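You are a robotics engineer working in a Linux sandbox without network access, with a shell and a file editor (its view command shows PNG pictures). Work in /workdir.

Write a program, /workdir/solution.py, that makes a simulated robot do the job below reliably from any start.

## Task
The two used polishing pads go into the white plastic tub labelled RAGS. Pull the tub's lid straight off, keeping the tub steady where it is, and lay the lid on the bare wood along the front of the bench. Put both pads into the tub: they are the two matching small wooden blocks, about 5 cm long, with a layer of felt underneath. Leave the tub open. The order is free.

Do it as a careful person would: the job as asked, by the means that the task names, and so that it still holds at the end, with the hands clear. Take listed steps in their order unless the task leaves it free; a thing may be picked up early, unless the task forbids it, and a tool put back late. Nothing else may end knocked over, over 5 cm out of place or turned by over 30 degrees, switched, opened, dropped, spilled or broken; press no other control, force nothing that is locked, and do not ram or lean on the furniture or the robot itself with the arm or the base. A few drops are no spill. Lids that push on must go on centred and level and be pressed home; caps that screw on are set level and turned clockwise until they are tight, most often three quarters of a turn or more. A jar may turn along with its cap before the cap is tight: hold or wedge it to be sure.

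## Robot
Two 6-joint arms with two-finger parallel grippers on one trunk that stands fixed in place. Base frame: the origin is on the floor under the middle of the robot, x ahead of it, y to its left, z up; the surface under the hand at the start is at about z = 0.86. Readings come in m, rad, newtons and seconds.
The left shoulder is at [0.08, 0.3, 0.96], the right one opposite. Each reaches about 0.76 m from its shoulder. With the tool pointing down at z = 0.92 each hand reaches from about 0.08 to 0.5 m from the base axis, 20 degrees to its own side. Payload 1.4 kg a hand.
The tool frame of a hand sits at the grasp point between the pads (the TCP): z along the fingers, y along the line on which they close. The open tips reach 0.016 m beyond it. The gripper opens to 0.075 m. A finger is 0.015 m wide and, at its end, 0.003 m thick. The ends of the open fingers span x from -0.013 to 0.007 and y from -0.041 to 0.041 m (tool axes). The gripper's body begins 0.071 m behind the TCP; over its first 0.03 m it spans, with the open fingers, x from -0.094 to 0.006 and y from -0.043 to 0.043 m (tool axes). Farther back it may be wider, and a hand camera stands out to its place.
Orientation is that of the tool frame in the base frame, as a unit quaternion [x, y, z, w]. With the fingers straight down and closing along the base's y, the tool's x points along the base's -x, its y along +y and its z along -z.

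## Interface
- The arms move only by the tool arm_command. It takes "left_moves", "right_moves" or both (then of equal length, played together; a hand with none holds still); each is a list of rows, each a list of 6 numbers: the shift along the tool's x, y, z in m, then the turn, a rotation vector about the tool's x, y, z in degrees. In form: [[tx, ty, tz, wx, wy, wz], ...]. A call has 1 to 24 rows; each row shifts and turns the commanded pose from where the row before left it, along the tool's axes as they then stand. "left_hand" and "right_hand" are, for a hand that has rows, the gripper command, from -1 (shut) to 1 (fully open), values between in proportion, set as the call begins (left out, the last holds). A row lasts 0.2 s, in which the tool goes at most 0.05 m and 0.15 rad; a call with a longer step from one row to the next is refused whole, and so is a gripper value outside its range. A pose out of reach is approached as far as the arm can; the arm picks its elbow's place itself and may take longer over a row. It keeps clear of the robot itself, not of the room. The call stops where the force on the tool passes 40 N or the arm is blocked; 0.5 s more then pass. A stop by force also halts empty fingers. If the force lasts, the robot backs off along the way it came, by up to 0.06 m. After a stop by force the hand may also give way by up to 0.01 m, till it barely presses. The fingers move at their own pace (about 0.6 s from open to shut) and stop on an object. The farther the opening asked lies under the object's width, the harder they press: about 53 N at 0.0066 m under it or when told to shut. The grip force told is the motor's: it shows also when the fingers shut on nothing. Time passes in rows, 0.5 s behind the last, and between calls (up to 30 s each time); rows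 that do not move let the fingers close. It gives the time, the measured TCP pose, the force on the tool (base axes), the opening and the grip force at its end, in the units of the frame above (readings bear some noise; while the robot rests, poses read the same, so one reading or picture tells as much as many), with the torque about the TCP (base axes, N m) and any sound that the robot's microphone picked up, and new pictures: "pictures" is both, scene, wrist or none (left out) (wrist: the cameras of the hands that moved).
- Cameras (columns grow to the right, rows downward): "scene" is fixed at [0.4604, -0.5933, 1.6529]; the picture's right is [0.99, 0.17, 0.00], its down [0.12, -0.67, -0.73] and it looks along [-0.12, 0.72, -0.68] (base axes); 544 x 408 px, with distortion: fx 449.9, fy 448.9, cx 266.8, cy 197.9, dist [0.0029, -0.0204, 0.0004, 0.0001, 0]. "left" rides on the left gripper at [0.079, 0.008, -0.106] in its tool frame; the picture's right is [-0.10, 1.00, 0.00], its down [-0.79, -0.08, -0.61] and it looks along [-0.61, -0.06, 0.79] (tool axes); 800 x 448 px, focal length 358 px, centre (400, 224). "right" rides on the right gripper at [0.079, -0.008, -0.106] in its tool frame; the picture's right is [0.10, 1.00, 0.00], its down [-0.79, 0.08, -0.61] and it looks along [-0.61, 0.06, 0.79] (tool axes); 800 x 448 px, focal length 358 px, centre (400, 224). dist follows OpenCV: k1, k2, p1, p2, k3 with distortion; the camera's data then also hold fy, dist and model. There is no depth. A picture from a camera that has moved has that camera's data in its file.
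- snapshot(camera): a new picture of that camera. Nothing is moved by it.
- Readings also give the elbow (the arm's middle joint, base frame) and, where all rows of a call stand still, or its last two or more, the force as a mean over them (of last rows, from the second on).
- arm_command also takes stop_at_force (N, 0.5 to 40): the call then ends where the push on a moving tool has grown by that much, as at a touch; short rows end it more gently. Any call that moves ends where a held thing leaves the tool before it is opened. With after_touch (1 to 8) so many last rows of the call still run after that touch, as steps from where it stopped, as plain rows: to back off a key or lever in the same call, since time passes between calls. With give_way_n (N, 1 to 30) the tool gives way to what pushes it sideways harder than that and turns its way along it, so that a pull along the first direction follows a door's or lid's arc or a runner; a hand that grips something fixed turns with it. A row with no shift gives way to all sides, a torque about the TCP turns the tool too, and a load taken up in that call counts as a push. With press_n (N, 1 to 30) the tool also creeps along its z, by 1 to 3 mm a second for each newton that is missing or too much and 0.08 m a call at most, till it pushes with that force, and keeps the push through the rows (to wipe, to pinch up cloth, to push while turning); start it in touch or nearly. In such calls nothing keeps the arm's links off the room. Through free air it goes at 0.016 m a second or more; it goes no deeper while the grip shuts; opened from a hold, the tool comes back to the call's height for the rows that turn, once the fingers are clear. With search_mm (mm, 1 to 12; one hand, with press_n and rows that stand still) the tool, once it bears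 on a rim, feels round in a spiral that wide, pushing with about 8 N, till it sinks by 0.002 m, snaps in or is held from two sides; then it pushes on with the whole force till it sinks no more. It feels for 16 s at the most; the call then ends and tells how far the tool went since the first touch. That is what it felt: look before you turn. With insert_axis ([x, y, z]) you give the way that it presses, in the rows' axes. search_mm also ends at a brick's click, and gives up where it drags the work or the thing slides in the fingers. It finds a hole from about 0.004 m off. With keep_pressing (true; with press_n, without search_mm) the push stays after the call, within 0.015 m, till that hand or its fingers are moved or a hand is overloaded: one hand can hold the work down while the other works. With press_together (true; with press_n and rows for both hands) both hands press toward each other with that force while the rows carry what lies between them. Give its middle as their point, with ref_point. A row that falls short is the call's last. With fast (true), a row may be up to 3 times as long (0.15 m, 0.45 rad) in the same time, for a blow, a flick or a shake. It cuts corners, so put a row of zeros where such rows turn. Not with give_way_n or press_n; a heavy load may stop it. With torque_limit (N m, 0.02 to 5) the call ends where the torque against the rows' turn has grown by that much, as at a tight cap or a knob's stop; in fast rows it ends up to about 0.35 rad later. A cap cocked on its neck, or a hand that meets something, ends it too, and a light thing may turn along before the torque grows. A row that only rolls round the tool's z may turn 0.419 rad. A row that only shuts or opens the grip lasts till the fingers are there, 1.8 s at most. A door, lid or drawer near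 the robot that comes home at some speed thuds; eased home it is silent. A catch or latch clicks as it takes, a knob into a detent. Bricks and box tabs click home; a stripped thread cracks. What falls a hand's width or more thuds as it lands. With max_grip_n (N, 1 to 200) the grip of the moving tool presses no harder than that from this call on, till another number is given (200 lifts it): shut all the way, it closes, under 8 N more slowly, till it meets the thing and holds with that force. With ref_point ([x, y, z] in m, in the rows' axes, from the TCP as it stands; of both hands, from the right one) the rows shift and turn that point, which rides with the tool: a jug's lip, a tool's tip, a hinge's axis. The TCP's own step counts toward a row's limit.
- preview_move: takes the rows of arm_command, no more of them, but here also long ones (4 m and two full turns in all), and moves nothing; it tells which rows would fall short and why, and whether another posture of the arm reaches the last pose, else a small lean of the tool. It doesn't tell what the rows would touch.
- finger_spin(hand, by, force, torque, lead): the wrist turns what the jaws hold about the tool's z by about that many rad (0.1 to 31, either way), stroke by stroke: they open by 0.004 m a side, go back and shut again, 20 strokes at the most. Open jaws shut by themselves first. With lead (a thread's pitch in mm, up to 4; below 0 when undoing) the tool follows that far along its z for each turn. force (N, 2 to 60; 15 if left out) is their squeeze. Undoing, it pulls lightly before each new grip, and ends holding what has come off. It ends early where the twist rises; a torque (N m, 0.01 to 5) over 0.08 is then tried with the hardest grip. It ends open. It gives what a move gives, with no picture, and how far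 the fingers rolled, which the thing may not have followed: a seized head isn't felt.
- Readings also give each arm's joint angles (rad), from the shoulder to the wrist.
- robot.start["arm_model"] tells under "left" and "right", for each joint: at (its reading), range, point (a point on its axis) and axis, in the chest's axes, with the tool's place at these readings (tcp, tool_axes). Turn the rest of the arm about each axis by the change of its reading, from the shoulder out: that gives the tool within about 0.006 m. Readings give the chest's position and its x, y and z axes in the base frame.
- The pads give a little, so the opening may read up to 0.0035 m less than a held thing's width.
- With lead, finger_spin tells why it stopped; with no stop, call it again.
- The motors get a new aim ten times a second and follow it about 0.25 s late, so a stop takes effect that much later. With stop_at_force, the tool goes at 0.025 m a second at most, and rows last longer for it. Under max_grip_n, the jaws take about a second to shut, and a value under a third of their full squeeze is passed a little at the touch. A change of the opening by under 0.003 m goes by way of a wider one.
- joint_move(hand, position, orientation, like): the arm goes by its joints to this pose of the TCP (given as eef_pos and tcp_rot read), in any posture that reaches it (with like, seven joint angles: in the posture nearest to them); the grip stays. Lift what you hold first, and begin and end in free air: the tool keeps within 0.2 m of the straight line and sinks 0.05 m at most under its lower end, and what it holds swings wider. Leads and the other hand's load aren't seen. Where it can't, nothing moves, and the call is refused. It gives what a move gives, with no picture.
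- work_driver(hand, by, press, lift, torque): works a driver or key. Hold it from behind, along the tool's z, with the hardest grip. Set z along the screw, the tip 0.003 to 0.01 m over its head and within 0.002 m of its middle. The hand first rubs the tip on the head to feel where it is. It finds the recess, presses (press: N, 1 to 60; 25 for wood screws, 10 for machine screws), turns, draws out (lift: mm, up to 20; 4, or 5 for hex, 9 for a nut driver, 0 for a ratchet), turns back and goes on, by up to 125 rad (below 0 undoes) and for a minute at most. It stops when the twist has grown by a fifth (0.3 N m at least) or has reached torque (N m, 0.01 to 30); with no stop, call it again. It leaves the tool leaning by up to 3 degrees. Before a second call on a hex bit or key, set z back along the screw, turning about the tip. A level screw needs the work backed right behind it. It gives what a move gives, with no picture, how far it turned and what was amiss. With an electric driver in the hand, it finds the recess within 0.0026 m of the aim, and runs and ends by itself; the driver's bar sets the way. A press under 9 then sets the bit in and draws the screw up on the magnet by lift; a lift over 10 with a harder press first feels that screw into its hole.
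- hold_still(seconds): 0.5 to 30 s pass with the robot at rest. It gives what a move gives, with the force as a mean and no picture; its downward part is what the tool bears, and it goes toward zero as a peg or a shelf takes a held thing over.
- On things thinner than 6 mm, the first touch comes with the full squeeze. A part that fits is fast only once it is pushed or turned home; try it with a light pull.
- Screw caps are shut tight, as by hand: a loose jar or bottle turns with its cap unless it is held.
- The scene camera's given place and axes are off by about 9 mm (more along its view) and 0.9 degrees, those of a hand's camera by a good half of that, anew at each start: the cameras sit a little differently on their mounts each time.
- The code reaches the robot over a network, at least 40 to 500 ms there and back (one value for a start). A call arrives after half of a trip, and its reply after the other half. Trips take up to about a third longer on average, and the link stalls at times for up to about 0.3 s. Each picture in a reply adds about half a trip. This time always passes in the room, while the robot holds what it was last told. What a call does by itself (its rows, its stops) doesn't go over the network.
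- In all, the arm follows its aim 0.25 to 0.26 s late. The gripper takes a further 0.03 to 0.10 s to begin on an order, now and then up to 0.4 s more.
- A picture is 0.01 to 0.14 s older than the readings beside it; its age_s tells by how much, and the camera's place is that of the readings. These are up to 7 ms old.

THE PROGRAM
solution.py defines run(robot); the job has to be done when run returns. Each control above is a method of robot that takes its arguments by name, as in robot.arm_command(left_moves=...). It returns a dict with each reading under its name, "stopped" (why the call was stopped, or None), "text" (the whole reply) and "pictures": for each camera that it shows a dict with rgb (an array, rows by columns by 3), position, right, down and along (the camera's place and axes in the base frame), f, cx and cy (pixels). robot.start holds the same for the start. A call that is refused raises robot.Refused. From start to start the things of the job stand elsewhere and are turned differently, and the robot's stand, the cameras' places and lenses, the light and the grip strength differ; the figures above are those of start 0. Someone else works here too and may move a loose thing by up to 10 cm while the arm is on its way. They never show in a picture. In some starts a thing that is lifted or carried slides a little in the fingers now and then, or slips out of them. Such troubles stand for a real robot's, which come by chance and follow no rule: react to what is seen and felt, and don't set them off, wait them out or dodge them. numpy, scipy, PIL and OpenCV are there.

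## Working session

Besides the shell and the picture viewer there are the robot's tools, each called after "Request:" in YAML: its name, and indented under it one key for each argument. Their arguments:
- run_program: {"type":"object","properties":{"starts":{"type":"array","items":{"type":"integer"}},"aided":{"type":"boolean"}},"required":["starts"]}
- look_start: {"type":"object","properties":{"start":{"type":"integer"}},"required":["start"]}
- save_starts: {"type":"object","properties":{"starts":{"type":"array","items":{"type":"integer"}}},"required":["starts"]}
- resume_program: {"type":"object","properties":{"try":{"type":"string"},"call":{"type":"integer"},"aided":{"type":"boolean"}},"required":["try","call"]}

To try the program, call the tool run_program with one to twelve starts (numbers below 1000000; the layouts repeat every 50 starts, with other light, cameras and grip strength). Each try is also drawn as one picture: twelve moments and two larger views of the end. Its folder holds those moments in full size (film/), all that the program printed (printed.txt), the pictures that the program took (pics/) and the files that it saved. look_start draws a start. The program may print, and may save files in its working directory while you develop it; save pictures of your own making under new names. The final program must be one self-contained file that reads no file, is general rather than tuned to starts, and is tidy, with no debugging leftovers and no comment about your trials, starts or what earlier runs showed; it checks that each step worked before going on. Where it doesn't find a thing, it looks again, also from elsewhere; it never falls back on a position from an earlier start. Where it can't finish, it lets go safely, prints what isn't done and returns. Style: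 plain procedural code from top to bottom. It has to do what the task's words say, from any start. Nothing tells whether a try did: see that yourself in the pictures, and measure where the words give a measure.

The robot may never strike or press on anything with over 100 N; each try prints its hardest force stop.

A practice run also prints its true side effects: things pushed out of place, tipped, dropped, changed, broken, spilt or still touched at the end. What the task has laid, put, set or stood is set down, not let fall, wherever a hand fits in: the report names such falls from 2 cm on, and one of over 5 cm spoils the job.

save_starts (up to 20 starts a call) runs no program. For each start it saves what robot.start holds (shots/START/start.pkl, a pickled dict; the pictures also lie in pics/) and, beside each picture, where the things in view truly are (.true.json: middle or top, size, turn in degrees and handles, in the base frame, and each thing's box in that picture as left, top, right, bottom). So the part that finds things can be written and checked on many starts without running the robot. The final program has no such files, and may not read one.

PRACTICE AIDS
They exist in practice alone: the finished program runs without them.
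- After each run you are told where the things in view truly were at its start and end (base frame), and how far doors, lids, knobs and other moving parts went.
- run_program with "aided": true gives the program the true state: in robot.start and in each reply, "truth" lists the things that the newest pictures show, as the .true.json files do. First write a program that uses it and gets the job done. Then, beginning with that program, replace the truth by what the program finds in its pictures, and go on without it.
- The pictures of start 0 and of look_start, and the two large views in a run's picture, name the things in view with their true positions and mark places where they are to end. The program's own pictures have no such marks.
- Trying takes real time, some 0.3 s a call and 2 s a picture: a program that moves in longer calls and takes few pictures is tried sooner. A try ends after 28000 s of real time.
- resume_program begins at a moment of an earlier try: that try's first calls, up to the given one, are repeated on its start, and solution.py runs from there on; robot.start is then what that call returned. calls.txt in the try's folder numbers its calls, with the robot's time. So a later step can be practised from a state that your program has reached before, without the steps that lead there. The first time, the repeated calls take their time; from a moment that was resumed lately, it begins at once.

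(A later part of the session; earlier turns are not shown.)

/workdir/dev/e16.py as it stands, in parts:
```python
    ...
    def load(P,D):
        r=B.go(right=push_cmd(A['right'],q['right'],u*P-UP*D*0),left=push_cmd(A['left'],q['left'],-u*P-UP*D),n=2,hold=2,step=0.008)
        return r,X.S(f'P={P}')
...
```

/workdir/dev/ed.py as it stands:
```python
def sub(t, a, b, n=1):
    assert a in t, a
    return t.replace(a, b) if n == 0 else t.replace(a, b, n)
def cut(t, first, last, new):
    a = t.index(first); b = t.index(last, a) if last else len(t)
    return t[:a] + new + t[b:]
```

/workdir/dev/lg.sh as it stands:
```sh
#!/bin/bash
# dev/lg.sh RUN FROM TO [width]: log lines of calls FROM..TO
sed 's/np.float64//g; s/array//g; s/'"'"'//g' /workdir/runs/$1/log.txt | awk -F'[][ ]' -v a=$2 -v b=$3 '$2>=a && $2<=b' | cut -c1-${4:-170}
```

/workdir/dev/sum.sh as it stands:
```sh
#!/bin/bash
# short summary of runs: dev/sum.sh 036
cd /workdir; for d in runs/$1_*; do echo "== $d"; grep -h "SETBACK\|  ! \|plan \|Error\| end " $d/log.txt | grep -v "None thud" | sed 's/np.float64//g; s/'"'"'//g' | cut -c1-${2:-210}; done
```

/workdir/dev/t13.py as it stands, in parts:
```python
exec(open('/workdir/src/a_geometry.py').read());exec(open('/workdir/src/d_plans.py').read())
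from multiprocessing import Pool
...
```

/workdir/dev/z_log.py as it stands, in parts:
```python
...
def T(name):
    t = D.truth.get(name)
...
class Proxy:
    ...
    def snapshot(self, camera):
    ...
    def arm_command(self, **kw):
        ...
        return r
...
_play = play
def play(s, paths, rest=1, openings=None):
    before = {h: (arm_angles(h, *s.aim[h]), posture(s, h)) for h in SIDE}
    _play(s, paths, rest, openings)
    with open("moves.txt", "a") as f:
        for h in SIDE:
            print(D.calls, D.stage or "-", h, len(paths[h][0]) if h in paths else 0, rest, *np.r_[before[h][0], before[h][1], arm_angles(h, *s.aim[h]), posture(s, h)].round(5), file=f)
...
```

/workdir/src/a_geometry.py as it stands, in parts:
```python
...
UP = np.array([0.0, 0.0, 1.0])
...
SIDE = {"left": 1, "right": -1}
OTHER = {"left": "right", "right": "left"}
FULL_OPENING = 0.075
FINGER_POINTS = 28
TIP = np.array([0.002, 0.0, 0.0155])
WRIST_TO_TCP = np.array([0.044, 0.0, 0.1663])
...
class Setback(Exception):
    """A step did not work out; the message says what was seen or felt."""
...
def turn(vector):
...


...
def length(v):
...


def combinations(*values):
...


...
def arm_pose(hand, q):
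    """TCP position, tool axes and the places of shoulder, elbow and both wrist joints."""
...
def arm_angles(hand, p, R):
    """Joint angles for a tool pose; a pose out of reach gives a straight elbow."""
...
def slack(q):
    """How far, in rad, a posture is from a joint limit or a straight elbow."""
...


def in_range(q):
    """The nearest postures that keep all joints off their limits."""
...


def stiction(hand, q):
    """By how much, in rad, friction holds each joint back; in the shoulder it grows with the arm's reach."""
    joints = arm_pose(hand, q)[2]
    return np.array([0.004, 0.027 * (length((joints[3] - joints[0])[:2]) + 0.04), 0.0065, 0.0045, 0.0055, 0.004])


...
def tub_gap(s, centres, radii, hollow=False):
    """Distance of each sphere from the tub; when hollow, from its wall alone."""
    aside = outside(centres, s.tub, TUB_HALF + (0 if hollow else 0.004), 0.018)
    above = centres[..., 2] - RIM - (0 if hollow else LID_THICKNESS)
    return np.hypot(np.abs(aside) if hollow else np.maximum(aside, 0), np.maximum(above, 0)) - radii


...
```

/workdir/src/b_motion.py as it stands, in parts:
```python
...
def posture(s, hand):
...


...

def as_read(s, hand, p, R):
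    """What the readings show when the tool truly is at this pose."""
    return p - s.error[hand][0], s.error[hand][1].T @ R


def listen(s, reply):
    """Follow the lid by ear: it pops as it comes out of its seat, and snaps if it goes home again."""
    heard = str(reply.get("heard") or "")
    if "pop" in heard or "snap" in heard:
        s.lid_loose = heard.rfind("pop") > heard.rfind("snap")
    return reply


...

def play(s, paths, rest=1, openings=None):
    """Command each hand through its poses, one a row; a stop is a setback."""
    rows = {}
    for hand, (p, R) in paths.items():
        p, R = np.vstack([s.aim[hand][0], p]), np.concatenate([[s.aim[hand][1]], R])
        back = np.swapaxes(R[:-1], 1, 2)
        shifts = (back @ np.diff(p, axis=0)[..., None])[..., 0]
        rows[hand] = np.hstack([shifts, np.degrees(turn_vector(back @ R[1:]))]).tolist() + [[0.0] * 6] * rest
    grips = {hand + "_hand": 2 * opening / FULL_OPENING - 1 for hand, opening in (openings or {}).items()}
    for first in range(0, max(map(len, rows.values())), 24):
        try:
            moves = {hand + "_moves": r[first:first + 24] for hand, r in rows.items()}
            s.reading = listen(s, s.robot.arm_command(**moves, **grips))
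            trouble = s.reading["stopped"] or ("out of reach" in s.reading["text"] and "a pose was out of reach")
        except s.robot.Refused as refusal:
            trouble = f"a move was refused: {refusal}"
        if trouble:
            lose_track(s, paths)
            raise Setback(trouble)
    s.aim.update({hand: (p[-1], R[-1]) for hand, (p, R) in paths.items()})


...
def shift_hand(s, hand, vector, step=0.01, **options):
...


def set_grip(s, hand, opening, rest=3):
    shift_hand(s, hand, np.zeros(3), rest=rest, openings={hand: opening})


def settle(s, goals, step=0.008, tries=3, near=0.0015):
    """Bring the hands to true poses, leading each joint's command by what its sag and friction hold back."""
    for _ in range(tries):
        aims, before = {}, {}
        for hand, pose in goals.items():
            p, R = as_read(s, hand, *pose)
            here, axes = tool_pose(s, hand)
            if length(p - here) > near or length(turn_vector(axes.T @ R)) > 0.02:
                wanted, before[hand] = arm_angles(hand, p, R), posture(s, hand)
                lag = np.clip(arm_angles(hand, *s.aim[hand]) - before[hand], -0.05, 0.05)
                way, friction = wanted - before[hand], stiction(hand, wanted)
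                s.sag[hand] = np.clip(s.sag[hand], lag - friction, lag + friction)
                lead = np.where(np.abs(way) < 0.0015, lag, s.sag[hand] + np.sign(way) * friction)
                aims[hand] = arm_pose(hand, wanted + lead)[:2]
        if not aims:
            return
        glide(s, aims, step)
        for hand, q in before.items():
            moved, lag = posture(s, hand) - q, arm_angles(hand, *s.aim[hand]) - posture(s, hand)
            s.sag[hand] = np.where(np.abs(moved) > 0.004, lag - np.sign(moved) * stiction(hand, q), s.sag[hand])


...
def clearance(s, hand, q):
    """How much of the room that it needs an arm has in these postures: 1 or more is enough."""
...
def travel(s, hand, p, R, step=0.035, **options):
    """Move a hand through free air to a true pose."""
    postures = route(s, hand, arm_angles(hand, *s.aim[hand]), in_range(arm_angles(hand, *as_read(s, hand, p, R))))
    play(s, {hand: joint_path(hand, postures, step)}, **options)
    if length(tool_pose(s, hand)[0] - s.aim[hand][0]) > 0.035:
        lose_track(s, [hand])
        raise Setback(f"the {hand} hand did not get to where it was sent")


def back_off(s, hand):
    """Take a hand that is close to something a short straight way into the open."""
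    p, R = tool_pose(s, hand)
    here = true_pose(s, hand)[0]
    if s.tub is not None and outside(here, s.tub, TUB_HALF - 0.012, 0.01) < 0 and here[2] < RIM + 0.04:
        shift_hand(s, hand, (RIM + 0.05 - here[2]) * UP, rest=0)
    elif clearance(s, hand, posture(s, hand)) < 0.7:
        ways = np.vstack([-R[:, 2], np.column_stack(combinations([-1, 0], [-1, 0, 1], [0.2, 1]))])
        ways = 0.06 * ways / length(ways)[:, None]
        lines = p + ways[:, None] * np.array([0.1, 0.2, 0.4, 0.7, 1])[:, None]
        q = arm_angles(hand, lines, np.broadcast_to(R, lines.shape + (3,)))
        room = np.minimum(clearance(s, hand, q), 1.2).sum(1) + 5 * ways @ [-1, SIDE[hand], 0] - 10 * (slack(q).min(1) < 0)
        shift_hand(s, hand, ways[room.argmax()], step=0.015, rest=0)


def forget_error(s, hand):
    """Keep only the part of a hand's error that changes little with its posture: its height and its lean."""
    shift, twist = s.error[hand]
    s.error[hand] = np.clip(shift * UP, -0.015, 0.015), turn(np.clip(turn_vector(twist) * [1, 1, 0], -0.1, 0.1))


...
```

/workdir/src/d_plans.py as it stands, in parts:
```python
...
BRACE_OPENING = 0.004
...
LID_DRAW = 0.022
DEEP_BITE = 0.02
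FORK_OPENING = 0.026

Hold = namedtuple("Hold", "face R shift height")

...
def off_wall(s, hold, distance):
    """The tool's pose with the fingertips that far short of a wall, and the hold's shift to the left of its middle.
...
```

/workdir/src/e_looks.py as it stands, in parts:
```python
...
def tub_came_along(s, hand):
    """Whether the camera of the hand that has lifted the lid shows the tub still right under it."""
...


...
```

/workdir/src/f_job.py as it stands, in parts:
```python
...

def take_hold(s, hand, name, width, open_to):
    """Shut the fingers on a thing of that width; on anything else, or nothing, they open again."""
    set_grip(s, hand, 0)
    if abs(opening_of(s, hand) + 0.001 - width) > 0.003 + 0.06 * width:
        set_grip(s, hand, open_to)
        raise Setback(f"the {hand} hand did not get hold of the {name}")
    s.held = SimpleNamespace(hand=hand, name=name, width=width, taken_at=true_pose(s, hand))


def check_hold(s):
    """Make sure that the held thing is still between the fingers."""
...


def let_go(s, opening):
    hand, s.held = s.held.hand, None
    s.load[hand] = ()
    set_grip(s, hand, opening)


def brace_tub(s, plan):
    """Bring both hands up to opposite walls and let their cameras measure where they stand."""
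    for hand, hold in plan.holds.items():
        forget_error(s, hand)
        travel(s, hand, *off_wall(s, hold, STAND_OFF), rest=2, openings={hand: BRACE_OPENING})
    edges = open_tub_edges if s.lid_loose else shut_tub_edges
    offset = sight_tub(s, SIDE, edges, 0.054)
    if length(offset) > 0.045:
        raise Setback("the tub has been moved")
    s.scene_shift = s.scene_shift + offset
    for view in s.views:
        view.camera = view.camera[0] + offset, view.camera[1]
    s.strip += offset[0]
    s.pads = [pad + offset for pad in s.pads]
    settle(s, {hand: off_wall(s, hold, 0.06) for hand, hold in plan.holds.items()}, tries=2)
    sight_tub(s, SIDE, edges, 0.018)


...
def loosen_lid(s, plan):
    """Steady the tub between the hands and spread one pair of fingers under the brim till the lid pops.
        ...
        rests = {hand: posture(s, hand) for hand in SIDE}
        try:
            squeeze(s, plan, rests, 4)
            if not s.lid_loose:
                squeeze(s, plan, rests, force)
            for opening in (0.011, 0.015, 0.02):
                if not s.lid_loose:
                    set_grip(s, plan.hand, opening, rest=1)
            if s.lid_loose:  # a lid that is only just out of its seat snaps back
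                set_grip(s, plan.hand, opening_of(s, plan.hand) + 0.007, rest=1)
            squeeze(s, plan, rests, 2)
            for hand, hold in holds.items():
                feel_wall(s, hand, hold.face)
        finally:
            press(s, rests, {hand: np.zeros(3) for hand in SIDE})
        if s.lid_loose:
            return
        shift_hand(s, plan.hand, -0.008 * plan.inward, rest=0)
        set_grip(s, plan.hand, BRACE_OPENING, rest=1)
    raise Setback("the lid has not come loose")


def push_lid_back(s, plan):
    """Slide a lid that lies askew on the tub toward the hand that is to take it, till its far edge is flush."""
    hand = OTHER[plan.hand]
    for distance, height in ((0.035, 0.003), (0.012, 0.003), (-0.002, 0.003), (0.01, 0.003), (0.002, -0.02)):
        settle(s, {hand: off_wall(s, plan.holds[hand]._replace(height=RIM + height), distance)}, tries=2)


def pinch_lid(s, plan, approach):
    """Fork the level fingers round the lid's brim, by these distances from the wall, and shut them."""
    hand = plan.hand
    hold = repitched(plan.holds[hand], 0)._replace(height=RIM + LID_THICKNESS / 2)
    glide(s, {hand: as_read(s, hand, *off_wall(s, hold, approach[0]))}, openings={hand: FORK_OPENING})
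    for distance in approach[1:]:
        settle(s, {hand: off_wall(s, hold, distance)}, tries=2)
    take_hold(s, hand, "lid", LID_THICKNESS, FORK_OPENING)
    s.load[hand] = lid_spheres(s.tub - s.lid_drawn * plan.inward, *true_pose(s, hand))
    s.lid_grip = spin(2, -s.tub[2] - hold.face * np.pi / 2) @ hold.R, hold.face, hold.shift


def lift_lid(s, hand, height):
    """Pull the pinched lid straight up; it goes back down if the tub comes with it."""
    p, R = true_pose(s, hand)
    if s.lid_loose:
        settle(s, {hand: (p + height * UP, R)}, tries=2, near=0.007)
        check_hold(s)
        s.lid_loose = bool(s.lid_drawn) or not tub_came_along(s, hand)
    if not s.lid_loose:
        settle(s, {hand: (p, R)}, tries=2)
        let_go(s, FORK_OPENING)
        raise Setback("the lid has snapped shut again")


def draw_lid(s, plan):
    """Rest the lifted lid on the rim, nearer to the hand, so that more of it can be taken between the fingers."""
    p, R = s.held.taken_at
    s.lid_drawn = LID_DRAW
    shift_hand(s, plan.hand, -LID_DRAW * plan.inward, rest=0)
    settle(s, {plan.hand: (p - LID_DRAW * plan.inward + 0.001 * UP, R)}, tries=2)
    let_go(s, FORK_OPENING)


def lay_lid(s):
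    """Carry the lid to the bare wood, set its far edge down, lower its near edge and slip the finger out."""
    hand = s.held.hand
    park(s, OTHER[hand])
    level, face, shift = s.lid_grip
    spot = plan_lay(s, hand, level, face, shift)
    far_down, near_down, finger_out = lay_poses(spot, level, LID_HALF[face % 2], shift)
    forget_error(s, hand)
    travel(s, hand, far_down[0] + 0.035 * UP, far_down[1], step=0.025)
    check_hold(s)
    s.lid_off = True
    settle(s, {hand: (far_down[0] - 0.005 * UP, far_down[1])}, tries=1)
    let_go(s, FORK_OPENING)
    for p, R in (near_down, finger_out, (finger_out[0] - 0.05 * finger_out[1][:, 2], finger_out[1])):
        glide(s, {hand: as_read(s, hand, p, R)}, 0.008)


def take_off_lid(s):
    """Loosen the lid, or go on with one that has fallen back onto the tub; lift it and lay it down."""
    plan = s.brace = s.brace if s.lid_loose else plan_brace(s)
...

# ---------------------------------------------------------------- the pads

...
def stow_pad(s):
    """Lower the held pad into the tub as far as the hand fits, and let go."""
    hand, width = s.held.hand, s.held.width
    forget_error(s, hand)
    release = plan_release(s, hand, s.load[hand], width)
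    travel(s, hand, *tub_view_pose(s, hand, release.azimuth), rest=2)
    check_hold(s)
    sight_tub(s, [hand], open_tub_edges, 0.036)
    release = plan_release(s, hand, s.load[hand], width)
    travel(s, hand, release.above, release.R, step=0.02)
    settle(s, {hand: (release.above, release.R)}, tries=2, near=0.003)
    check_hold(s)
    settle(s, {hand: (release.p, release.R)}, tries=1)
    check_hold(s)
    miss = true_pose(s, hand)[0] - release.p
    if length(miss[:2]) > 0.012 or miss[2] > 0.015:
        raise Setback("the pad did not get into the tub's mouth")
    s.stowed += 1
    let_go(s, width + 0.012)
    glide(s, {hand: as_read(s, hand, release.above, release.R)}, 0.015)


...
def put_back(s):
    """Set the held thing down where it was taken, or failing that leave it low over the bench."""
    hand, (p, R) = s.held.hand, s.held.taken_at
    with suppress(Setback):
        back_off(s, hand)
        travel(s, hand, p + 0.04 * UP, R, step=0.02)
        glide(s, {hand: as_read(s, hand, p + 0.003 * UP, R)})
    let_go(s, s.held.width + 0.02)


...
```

```bash
cd /workdir; awk '$3=="left" && $4>0 && $1>=9 && $1<=56 {printf "%s %s n%s aim",$1,$2,$4; for(i=18;i<=23;i++) printf " %.3f",$i; printf " | q"; for(i=24;i<=29;i++) printf " %.3f",$i; print ""}' runs/052_start26/moves.txt
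cat > solution.py <<'E'
import numpy as np
from scipy.spatial.transform import Rotation
Z=[[0.0]*6]
def show(robot,tag,r):
    t={x['name']:x for x in robot.snapshot(camera='scene')['truth']}
    L=t['white tub lid']
    print(tag,'t',round(r['t'],1),r.get('heard'),r['stopped'],'w',r['right_gripper_width'],r['right_eef_pos'],t['white tub']['centre'],L['centre'],L['tilt'],L['foot_top_z'])
def run(robot):
    R=Rotation.from_quat(robot.start['right_tcp_rot']).as_matrix(); up=list(R.T@[0,0,0.004])+[0,0,0]
    robot.snapshot(camera='right')
    for i in range(2): show(robot,'hold',robot.hold_still(seconds=2))
    for i in range(7): show(robot,'up',robot.arm_command(right_moves=[up]+Z))
    robot.snapshot(camera='right')
E
```

```text
10 brace_tub n13 aim 0.175 0.930 0.882 1.327 1.271 -0.003 | q 0.178 0.921 0.880 1.331 1.261 0.002
13 brace_tub n9 aim 0.142 1.273 0.470 1.506 1.337 -0.063 | q 0.144 1.279 0.473 1.506 1.331 -0.060
14 brace_tub n3 aim 0.143 1.228 0.470 1.506 1.324 -0.052 | q 0.144 1.209 0.500 1.481 1.325 -0.049
18 loosen_lid n8 aim 0.043 1.268 0.470 1.250 1.278 -0.564 | q 0.046 1.226 0.548 1.198 1.284 -0.566
19 loosen_lid n2 aim 0.042 1.243 0.470 1.264 1.272 -0.543 | q 0.045 1.213 0.562 1.205 1.281 -0.559
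20 loosen_lid n2 aim 0.043 1.260 0.470 1.264 1.271 -0.536 | q 0.044 1.274 0.435 1.286 1.277 -0.538
21 loosen_lid n9 aim 0.026 1.061 0.595 1.026 1.265 -0.610 | q 0.031 1.069 0.615 1.016 1.267 -0.611
22 loosen_lid n5 aim 0.012 1.073 0.621 1.056 1.284 -0.606 | q 0.021 1.056 0.649 1.020 1.269 -0.610
23 loosen_lid n5 aim -0.003 1.076 0.626 1.086 1.296 -0.602 | q 0.017 1.082 0.609 1.052 1.270 -0.595
27 loosen_lid n5 aim 0.021 1.071 0.618 1.036 1.276 -0.608 | q 0.021 1.059 0.654 1.007 1.261 -0.615
28 loosen_lid n5 aim 0.031 1.069 0.615 1.016 1.267 -0.611 | q 0.024 1.079 0.584 1.049 1.260 -0.603
54 lay_lid n4 aim 0.034 0.793 0.953 0.961 1.268 -0.603 | q 0.036 0.827 0.957 0.956 1.252 -0.591
55 lay_lid n16 aim 0.622 -0.382 1.779 1.241 0.059 0.107 | q 0.618 -0.377 1.766 1.240 0.063 0.102
```

Request:
resume_program:
  try: "052_start29"
  call: 36
  aided: true

```text
start 29: the program ran to its end; ended at 82 s after 20 calls; force stops 0; side effects: rag tub/cap is still touched; picture: runs/053_start29/film.png
truly, at the start (base frame, m): white tub middle [0.513, 0.145, 0.935], turned 93.0 degrees; felt oil pad middle [0.406, -0.235, 0.874], turned 159.0 degrees; felt wax pad middle [0.443, -0.111, 0.874], turned -76.0 degrees; white tub lid middle [0.513, 0.145, 1.014], turned 93.0 degrees; practice fingerboard middle [0.695, 0.465, 0.875], turned -90.0 degrees; guitar bridge middle [0.645, -0.215, 0.869], turned -10.0 degrees; pickup screw middle [0.638, -0.115, 0.869], turned -77.0 degrees; steel screw dish middle [0.645, -0.115, 0.872], turned -90.0 degrees; pickup screw middle [0.649, -0.118, 0.869], turned -109.0 degrees; green buffing compound bar middle [0.703, -0.268, 0.871], turned -84.0 degrees
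truly, at the end (base frame, m): white tub middle [0.518, 0.148, 0.935], turned 92.0 degrees; white tub lid middle [0.518, 0.153, 1.02], turned 92.0 degrees; oil dish middle [0.645, 0.18, 0.874], turned -90.0 degrees; sanding block middle [0.665, 0.27, 0.878], turned -2.0 degrees; bone nut blank middle [0.685, 0.095, 0.866], turned -82.0 degrees; low E tuning key middle [0.749, 0.095, 0.922], turned to -0.0 degrees (shut 0.0, open 360.0); A tuning key middle [0.749, 0.13, 0.914], turned to -0.0 degrees (shut 0.0, open 360.0); D tuning key middle [0.749, 0.165, 0.905], turned to -0.0 degrees (shut 0.0, open 360.0); pickup screw middle [0.638, -0.115, 0.869], turned -77.0 degrees; steel screw dish middle [0.645, -0.115, 0.872], turned -90.0 degrees; pickup screw middle [0.649, -0.118, 0.869], turned -109.0 degrees; old toothbrush middle [0.715, -0.12, 0.871], turned -88.0 degrees; fret hammer middle [0.725, 0.375, 0.87], turned 0.0 degrees; practice fingerboard middle [0.695, 0.465, 0.875], turned -90.0 degrees; guitar bridge middle [0.645, -0.215, 0.869], turned -10.0 degrees; green buffing compound bar middle [0.703, -0.268, 0.871], turned -84.0 degrees
truly, parts that move: low E tuning key turns from 0 (shut) to 360 (open) degrees: -0 at the start, -0 to -0 on the way, -0 at the end; A tuning key turns from 0 (shut) to 360 (open) degrees: -0 at the start, -0 to -0 on the way, -0 at the end; D tuning key turns from 0 (shut) to 360 (open) degrees: -0 at the start, -0 to -0 on the way, -0 at the end
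hold t 68.4 None None w 0.0058 [0.531, 0.0711, 1.0127] [0.517, 0.149, 0.935] [0.517, 0.149, 1.019] 4 [1.01, 1.028]
hold t 71.3 None None w 0.0058 [0.531, 0.0711, 1.0127] [0.517, 0.149, 0.935] [0.517, 0.15, 1.019] 4 [1.009, 1.028]
up t 72.7 None None w 0.0058 [0.5311, 0.0711, 1.013] [0.517, 0.149, 0.935] [0.517, 0.15, 1.018] 4 [1.01, 1.027]
up t 74.1 None None w 0.0058 [0.5314, 0.0712, 1.0131] [0.517, 0.149, 0.935] [0.517, 0.15, 1.018] 4 [1.01, 1.027]
up t 75.5 None None w 0.0058 [0.5317, 0.0712, 1.0134] [0.517, 0.149, 0.935] [0.518, 0.15, 1.018] 3 [1.011, 1.026]
up t 76.8 None None w 0.0058 [0.5318, 0.0712, 1.0136] [0.517, 0.149, 0.935] [0.518, 0.15, 1.018] 3 [1.01, 1.025]
up t 78.2 None None w 0.0058 [0.5321, 0.0714, 1.0138] [0.517, 0.149, 0.935] [0.518, 0.15, 1.018] 3 [1.01, 1.025]
up t 79.6 None None w 0.0058 [0.5328, 0.0714, 1.0143] [0.518, 0.149, 0.935] [0.519, 0.15, 1.018] 3 [1.01, 1.025]
up t 80.9 None None w 0.0058 [0.532, 0.0729, 1.0174] [0.518, 0.148, 0.935] [0.517, 0.153, 1.02] 3 [1.013, 1.028]
```

```bash
cd /workdir; cat > /tmp/e.py <<'E'
exec(open('/workdir/dev/ed.py').read())
t=open('src/a_geometry.py').read()
t=sub(t,"def stiction(",'''def reachable(hand, p, R):
    """This tool pose or, near the joints' limits, one that is leant about the fingertips as little as it must be."""
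    leans = np.column_stack(combinations(*[np.linspace(-0.3, 0.3, 13)] * 3))
    leant = turn(leans) @ R
    q = arm_angles(hand, p + (R - leant) @ TIP, leant)
    return arm_pose(hand, in_range(q[np.argmin(length(leans) + 5 * np.maximum(0.09 - slack(q), 0))]))[:2]


def stiction(''')
t=sub(t,"""    return np.hypot(np.abs(aside) if hollow else np.maximum(aside, 0), np.maximum(above, 0)) - radii
""","""    aside = np.abs(aside) if hollow else aside
    return np.hypot(np.maximum(aside, 0), np.maximum(above, 0)) + np.minimum(np.maximum(aside, above), 0) - radii
""")
t=sub(t,"FULL_OPENING = 0.075\n","FULL_OPENING = 0.075\nFULL_GRIP = 200\n")
open('src/a_geometry.py','w').write(t)

t=open('src/b_motion.py').read()
t=sub(t,"def listen(",'''def aim_at(s, hand, p, R):
    """The pose to command so that the tool truly gets to this one, as nearly as the arm can."""
    return reachable(hand, *as_read(s, hand, p, R))


def listen(''')
t=sub(t,"def play(s, paths, rest=1, openings=None):","def play(s, paths, rest=1, openings=None, **limits):")
t=sub(t,"arm_command(**moves, **grips))","arm_command(**moves, **grips, **limits))")
t=sub(t,"""def set_grip(s, hand, opening, rest=3):
    shift_hand(s, hand, np.zeros(3), rest=rest, openings={hand: opening})""","""def set_grip(s, hand, opening, rest=3, force=FULL_GRIP):
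    shift_hand(s, hand, np.zeros(3), rest=rest, openings={hand: opening}, max_grip_n=force)""")
t=sub(t,"            p, R = as_read(s, hand, *pose)","            p, R = aim_at(s, hand, *pose)")
t=sub(t,"in_range(arm_angles(hand, *as_read(s, hand, p, R))))","arm_angles(hand, *aim_at(s, hand, p, R)))")
t=cut(t,"    elif clearance(s, hand, posture(s, hand)) < 0.7:","def forget_error",'''    elif (room := clearance(s, hand, posture(s, hand))) < 0.7:
        ways = np.vstack([-R[:, 2], np.column_stack(combinations([-1, 0, 0.5], [-1, 0, 1], [0.2, 1, 3]))])
        ways = 0.06 * ways / length(ways)[:, None]
        lines = p + ways[:, None] * np.array([0.1, 0.2, 0.4, 0.7, 1])[:, None]
        gains = np.minimum(clearance(s, hand, arm_angles(hand, lines, np.broadcast_to(R, lines.shape + (3,)))), 1.2) - room
        merit = gains.sum(1) + 10 * np.minimum(gains, 0).sum(1) + 5 * ways @ [-1, SIDE[hand], 0]
        shift_hand(s, hand, ways[merit.argmax()], step=0.015, rest=0)


''')
open('src/b_motion.py','w').write(t)

t=open('src/d_plans.py').read()
t=sub(t,"FORK_OPENING = 0.026\n","FORK_OPENING = 0.026\nGENTLE_GRIP = 10\n")
open('src/d_plans.py','w').write(t)

t=open('src/f_job.py').read()
t=t.replace("as_read(","aim_at(")
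t=sub(t,"def take_hold(s, hand, name, width, open_to):","def take_hold(s, hand, name, width, open_to, force=FULL_GRIP):")
t=sub(t,"""    set_grip(s, hand, 0)
    if abs(""","""    set_grip(s, hand, 0, force=force)
    if abs(""")
t=cut(t,"def let_go","def brace_tub",'''def let_go(s, hand, opening):
    s.held, s.load[hand] = None, ()
    set_grip(s, hand, opening)


''')
t=sub(t,"def pinch_lid(s, plan, approach):","def pinch_lid(s, plan, approach, force=FULL_GRIP):")
t=sub(t,"LID_THICKNESS, FORK_OPENING)\n    s.load","LID_THICKNESS, FORK_OPENING, force)\n    s.load")
t=cut(t,"def lift_lid","def lay_lid",'''def draw_lid(s, plan):
    """Raise the lid a little by its narrow brim and rest it on the rim nearer to the hand, for a deeper grip."""
    p, R = s.held.taken_at
    try:
        for draw in (0, LID_DRAW):
            if not s.lid_loose:
                raise Setback("the lid has snapped shut again")
            settle(s, {plan.hand: (p - draw * plan.inward + 0.008 * UP, R)}, 0.005, tries=2, near=0.003)
            check_hold(s)
        s.lid_drawn = LID_DRAW
    finally:
        let_go(s, plan.hand, FORK_OPENING)


def lift_lid(s, plan):
    """Pull the lid straight up and take the steadying hand away; the lid goes back down if the tub comes with it."""
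    hand, other, (p, R) = plan.hand, OTHER[plan.hand], s.held.taken_at
    settle(s, {hand: (p + 0.04 * UP, R)}, tries=2, near=0.007)
    check_hold(s)
    if tub_came_along(s, hand):
        s.lid_loose = False
        settle(s, {hand: (p, R)}, tries=2)
        let_go(s, hand, FORK_OPENING)
        raise Setback("the lid has snapped shut again")
    settle(s, {other: off_wall(s, plan.holds[other], 0.06)}, tries=1)


''')
t=sub(t,"    let_go(s, FORK_OPENING)\n    for p, R in (near_down","    let_go(s, hand, FORK_OPENING)\n    for p, R in (near_down")
t=sub(t,"let_go(s, width + 0.012)","let_go(s, hand, width + 0.012)")
t=sub(t,"let_go(s, s.held.width + 0.02)","let_go(s, hand, s.held.width + 0.02)")
t=cut(t,"    if s.lid_loose:\n        push_lid_back","# ---------------------------------------------------------------- the pads",'''    if s.lid_loose:
        push_lid_back(s, plan)
        approach = 0.05, 0.04, 0.015
    else:
        s.lid_drawn = 0
        loosen_lid(s, plan)
        set_grip(s, plan.hand, BRACE_OPENING, rest=1)
        shift_hand(s, plan.hand, -0.02 * plan.inward, 0.007, rest=0)
        approach = 0.02, 0.01
    if not s.lid_drawn:
        pinch_lid(s, plan, (*approach, -0.0015), GENTLE_GRIP)
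        draw_lid(s, plan)
        approach = 0.02, 0.014
    pinch_lid(s, plan, (*approach, 0.0045))
    lift_lid(s, plan)
    lay_lid(s)


''')
open('src/f_job.py','w').write(t)
t=open('dev/z_log.py').read()
t=sub(t,"def play(s, paths, rest=1, openings=None):","def play(s, paths, rest=1, openings=None, **k):")
t=sub(t,"_play(s, paths, rest, openings)","_play(s, paths, rest, openings, **k)")
open('dev/z_log.py','w').write(t)
E
python3 /tmp/e.py; dev/build.sh dev/z_log.py; grep -n "let_go(" src/f_job.py
```

```text
1630 solution.py
23:def let_go(s, hand, opening):
123:        let_go(s, plan.hand, FORK_OPENING)
134:        let_go(s, hand, FORK_OPENING)
151:    let_go(s, hand, FORK_OPENING)
228:    let_go(s, hand, width + 0.012)
275:    let_go(s, hand, s.held.width + 0.02)
```

Request:
run_program:
  starts: [29]
  aided: true

```text
start 29: the program ran to its end; ended at 217 s after 110 calls; force stops 0; side effects: none; picture: runs/054_start29/film.png
truly, at the start (base frame, m): white tub middle [0.513, 0.145, 0.935], turned 93.0 degrees; felt oil pad middle [0.406, -0.235, 0.874], turned 159.0 degrees; felt wax pad middle [0.443, -0.111, 0.874], turned -76.0 degrees; white tub lid middle [0.513, 0.145, 1.014], turned 93.0 degrees; practice fingerboard middle [0.695, 0.465, 0.875], turned -90.0 degrees; guitar bridge middle [0.645, -0.215, 0.869], turned -10.0 degrees; pickup screw middle [0.638, -0.115, 0.869], turned -77.0 degrees; steel screw dish middle [0.645, -0.115, 0.872], turned -90.0 degrees; pickup screw middle [0.649, -0.118, 0.869], turned -109.0 degrees; green buffing compound bar middle [0.703, -0.268, 0.871], turned -84.0 degrees
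truly, at the end (base frame, m): white tub middle [0.516, 0.151, 0.935], turned 93.0 degrees; bench front strip top [0.455, -0.65, 0.86], turned -90.0 degrees; felt wax pad middle [0.517, 0.134, 0.878], turned -75.0 degrees; white tub lid middle [0.466, -0.374, 0.863], turned 10.0 degrees; second new fret middle [0.651, 0.465, 0.894], slid to 0.0 (shut 0.0, open 0.002)
truly, parts that move: first new fret slides from 0 (shut) to 2 (open) mm: 0 at the start, 0 to 0 on the way, 0 at the end; second new fret slides from 0 (shut) to 2 (open) mm: 0 at the start, 0 to 0 on the way, 0 at the end; low E tuning key turns from 0 (shut) to 360 (open) degrees: -0 at the start, -0 to -0 on the way, -0 at the end; A tuning key turns from 0 (shut) to 360 (open) degrees: -0 at the start, -0 to -0 on the way, -0 at the end; D tuning key turns from 0 (shut) to 360 (open) degrees: -0 at the start, -0 to -0 on the way, -0 at the end; pickup selector switch turns from -22 (shut) to 22 (open) degrees: -0 at the start, -0 to -0 on the way, -0 at the end; third new fret slides from 0 (shut) to 2 (open) mm: 0 at the start, 0 to 0 on the way, 0 at the end
```

```bash
cd /workdir; dev/lg.sh 054_start29 17 66 180 | grep -v "pads\|search\|grasp\|release\|press" | sed 's/oil pad.* w / w /; s/ite tub/tub/'; dev/sum.sh 054 | tail -3
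```

```text
[18 t=41]   settle 2 {right: ([-0.,  0., -1.]), left: ([-1., -1., -0.])}
[20 t=44]   settle 2 {right: ([ 0., -1.,  3.]), left: ([0., 2., 1.])}
[23 t=49]    ! None pop
[23 t=49]   grip right 0.011 -> 0.0112 0.1 true tcp [0.527 0.064 1.002]
[24 t=50]   grip right 0.018 -> 0.018 0.1 true tcp [0.527 0.064 1.002]
[27 t=54]   after loosen_lid tub:[0.514, 0.148, 0.935]y93t0 tub lid:[0.514, 0.148, 1.016]y93t2  w [0.00
[28 t=55]   grip right 0.004 -> 0.0043 0.1 true tcp [0.528 0.063 1.001]
[29 t=57] pinch_lid
[32 t=60]   settle 2 {right: ([ 1., -1.,  1.])}
[34 t=63]   settle 2 {right: ([ 1., -1., -0.])}
[35 t=66]   grip right 0 -> 0.0061 14.5 true tcp [0.53  0.065 1.014]
[36 t=66]   after pinch_lid tub:[0.516, 0.15, 0.935]y93t0 tub lid:[0.516, 0.151, 1.018]y93t4  w [0.0043
[36 t=66] draw_lid
[38 t=70]   settle 2 {right: ([-1.,  1., -2.])}
[40 t=74]   settle 2 {right: ([-0., -0.,  2.])}
[41 t=76]   grip right 0.026 -> 0.0263 0.0 true tcp [0.53  0.045 1.024]
[42 t=76]   after draw_lid tub:[0.516, 0.15, 0.935]y93t0 tub lid:[0.515, 0.132, 1.014]y94t0  w [0.0043,
[42 t=76] pinch_lid
[44 t=79]   settle 1 {right: ([-0., -0., -0.])}
[45 t=80]   settle 1 {right: ([ 0., -0.,  1.])}
[46 t=82]   grip right 0 -> 0.0061 59.1 true tcp [0.528 0.06  1.014]
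[47 t=82]   after pinch_lid tub:[0.516, 0.15, 0.935]y93t0 tub lid:[0.515, 0.132, 1.014]y94t0  w [0.0043
[47 t=82] lift_lid
[48 t=85]   settle 1 {right: ([ 0.,  0., -2.])}
[49 t=85]   v08 sight right open_tub_edges score 0.54 h 0.190 at [0.52  0.152 1.64 ] vs truth [4. 2.] 1deg dz -0.5 tilt 0.7 (0.7s)
[50 t=89]   settle 1 {left: ([-0., -1., -2.])}
[51 t=89]   after lift_lid tub:[0.516, 0.149, 0.935]y94t0 tub lid:[0.515, 0.133, 1.051]y94t0  w [0.0043
[51 t=89] lay_lid
[53 t=95]   lay at [ 0.465 -0.38   0.2  ] strip 0.465
[56 t=104]   settle 1 {right: ([ 0., -0.,  1.])}
[57 t=105]   grip right 0.026 -> 0.0259 0.1 true tcp [ 0.419 -0.391  0.924]
[61 t=112]   after lay_lid tub:[0.516, 0.149, 0.935]y94t0 tub lid:[0.466, -0.374, 0.863]y10t0  w [0.004
[61 t=112] look_for_tub
[63 t=115] look_over_bench
[65 t=119]   v10 sight right open_tub_edges score 0.58 h 0.219 at [0.508 0.153 1.679] vs truth [-8.  4.] 2deg dz 2.2 tilt 1.4 (1.6s)
[65 t=119] pick_pad
[7 t=12]   plan 0.17 right {right: (93, skew, -5, pitch, -0.06, roll, 1, shift, 0.0, half, 0.064), left: (-87, skew, 36, pitch, -0.0, roll, -1, shift, -0.0, half, 0.064)}
[23 t=49]    ! None pop
[110 t=217] end ite tub:[0.516, 0.151, 0.935]y93t0 tub lid:[0.466, -0.374, 0.863]y10t0 oil pad:[0.525, 0.189, 0.89]y100t90 wax pad:[0.517, 0.134, 0.878]y-75t0
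```

```bash
cd /workdir && ls && ls src dev && wc -l src/* && ls runs | tail -5
```

```text
dev
m.png
m0.png
m1.png
pics
runs
shots
solution.py
src
start0
tab.py
dev:
build.sh
e1.py
e10.py
e11.py
e12.py
e13.py
e14.py
e15.py
e16.py
e17.py
e18.py
e19.py
e2.py
e20.py
e21.py
e3.py
e4.py
e5.py
e6.py
e7.py
e8.py
e9.py
ed.py
ex.py
fit.py
geo.py
kin.py
ladder.py
lag.py
lg.sh
lib.py
mk.sh
mont.py
mv.py
off.py
sum.sh
t1.py
t10.py
t11.py
t12.py
t13.py
t14.py
t15.py
t16.py
t17.py
t18.py
t19.py
t2.py
t20.py
t21.py
t22.py
t23.py
t24.py
t25.py
t26.py
t27.py
t28.py
t29.py
t3.py
t30.py
t4.py
t40.py
t41.py
t42.py
t43.py
t44.py
t45.py
t46.py
t47.py
t48.py
t49.py
t5.py
t50.py
t51.py
t6.py
t7.py
t8.py
t9.py
vis.py
z_exp1.py
z_exp2.py
z_exp3.py
z_log.py
z_peek.py
z_reach.py
z_truthpads.py

src:
a_geometry.py
b_motion.py
c_vision.py
d_plans.py
e_looks.py
f_job.py
  222 src/a_geometry.py
  209 src/b_motion.py
  350 src/c_vision.py
  217 src/d_plans.py
  209 src/e_looks.py
  304 src/f_job.py
 1511 total
052_start27
052_start28
052_start29
053_start29
054_start29
```

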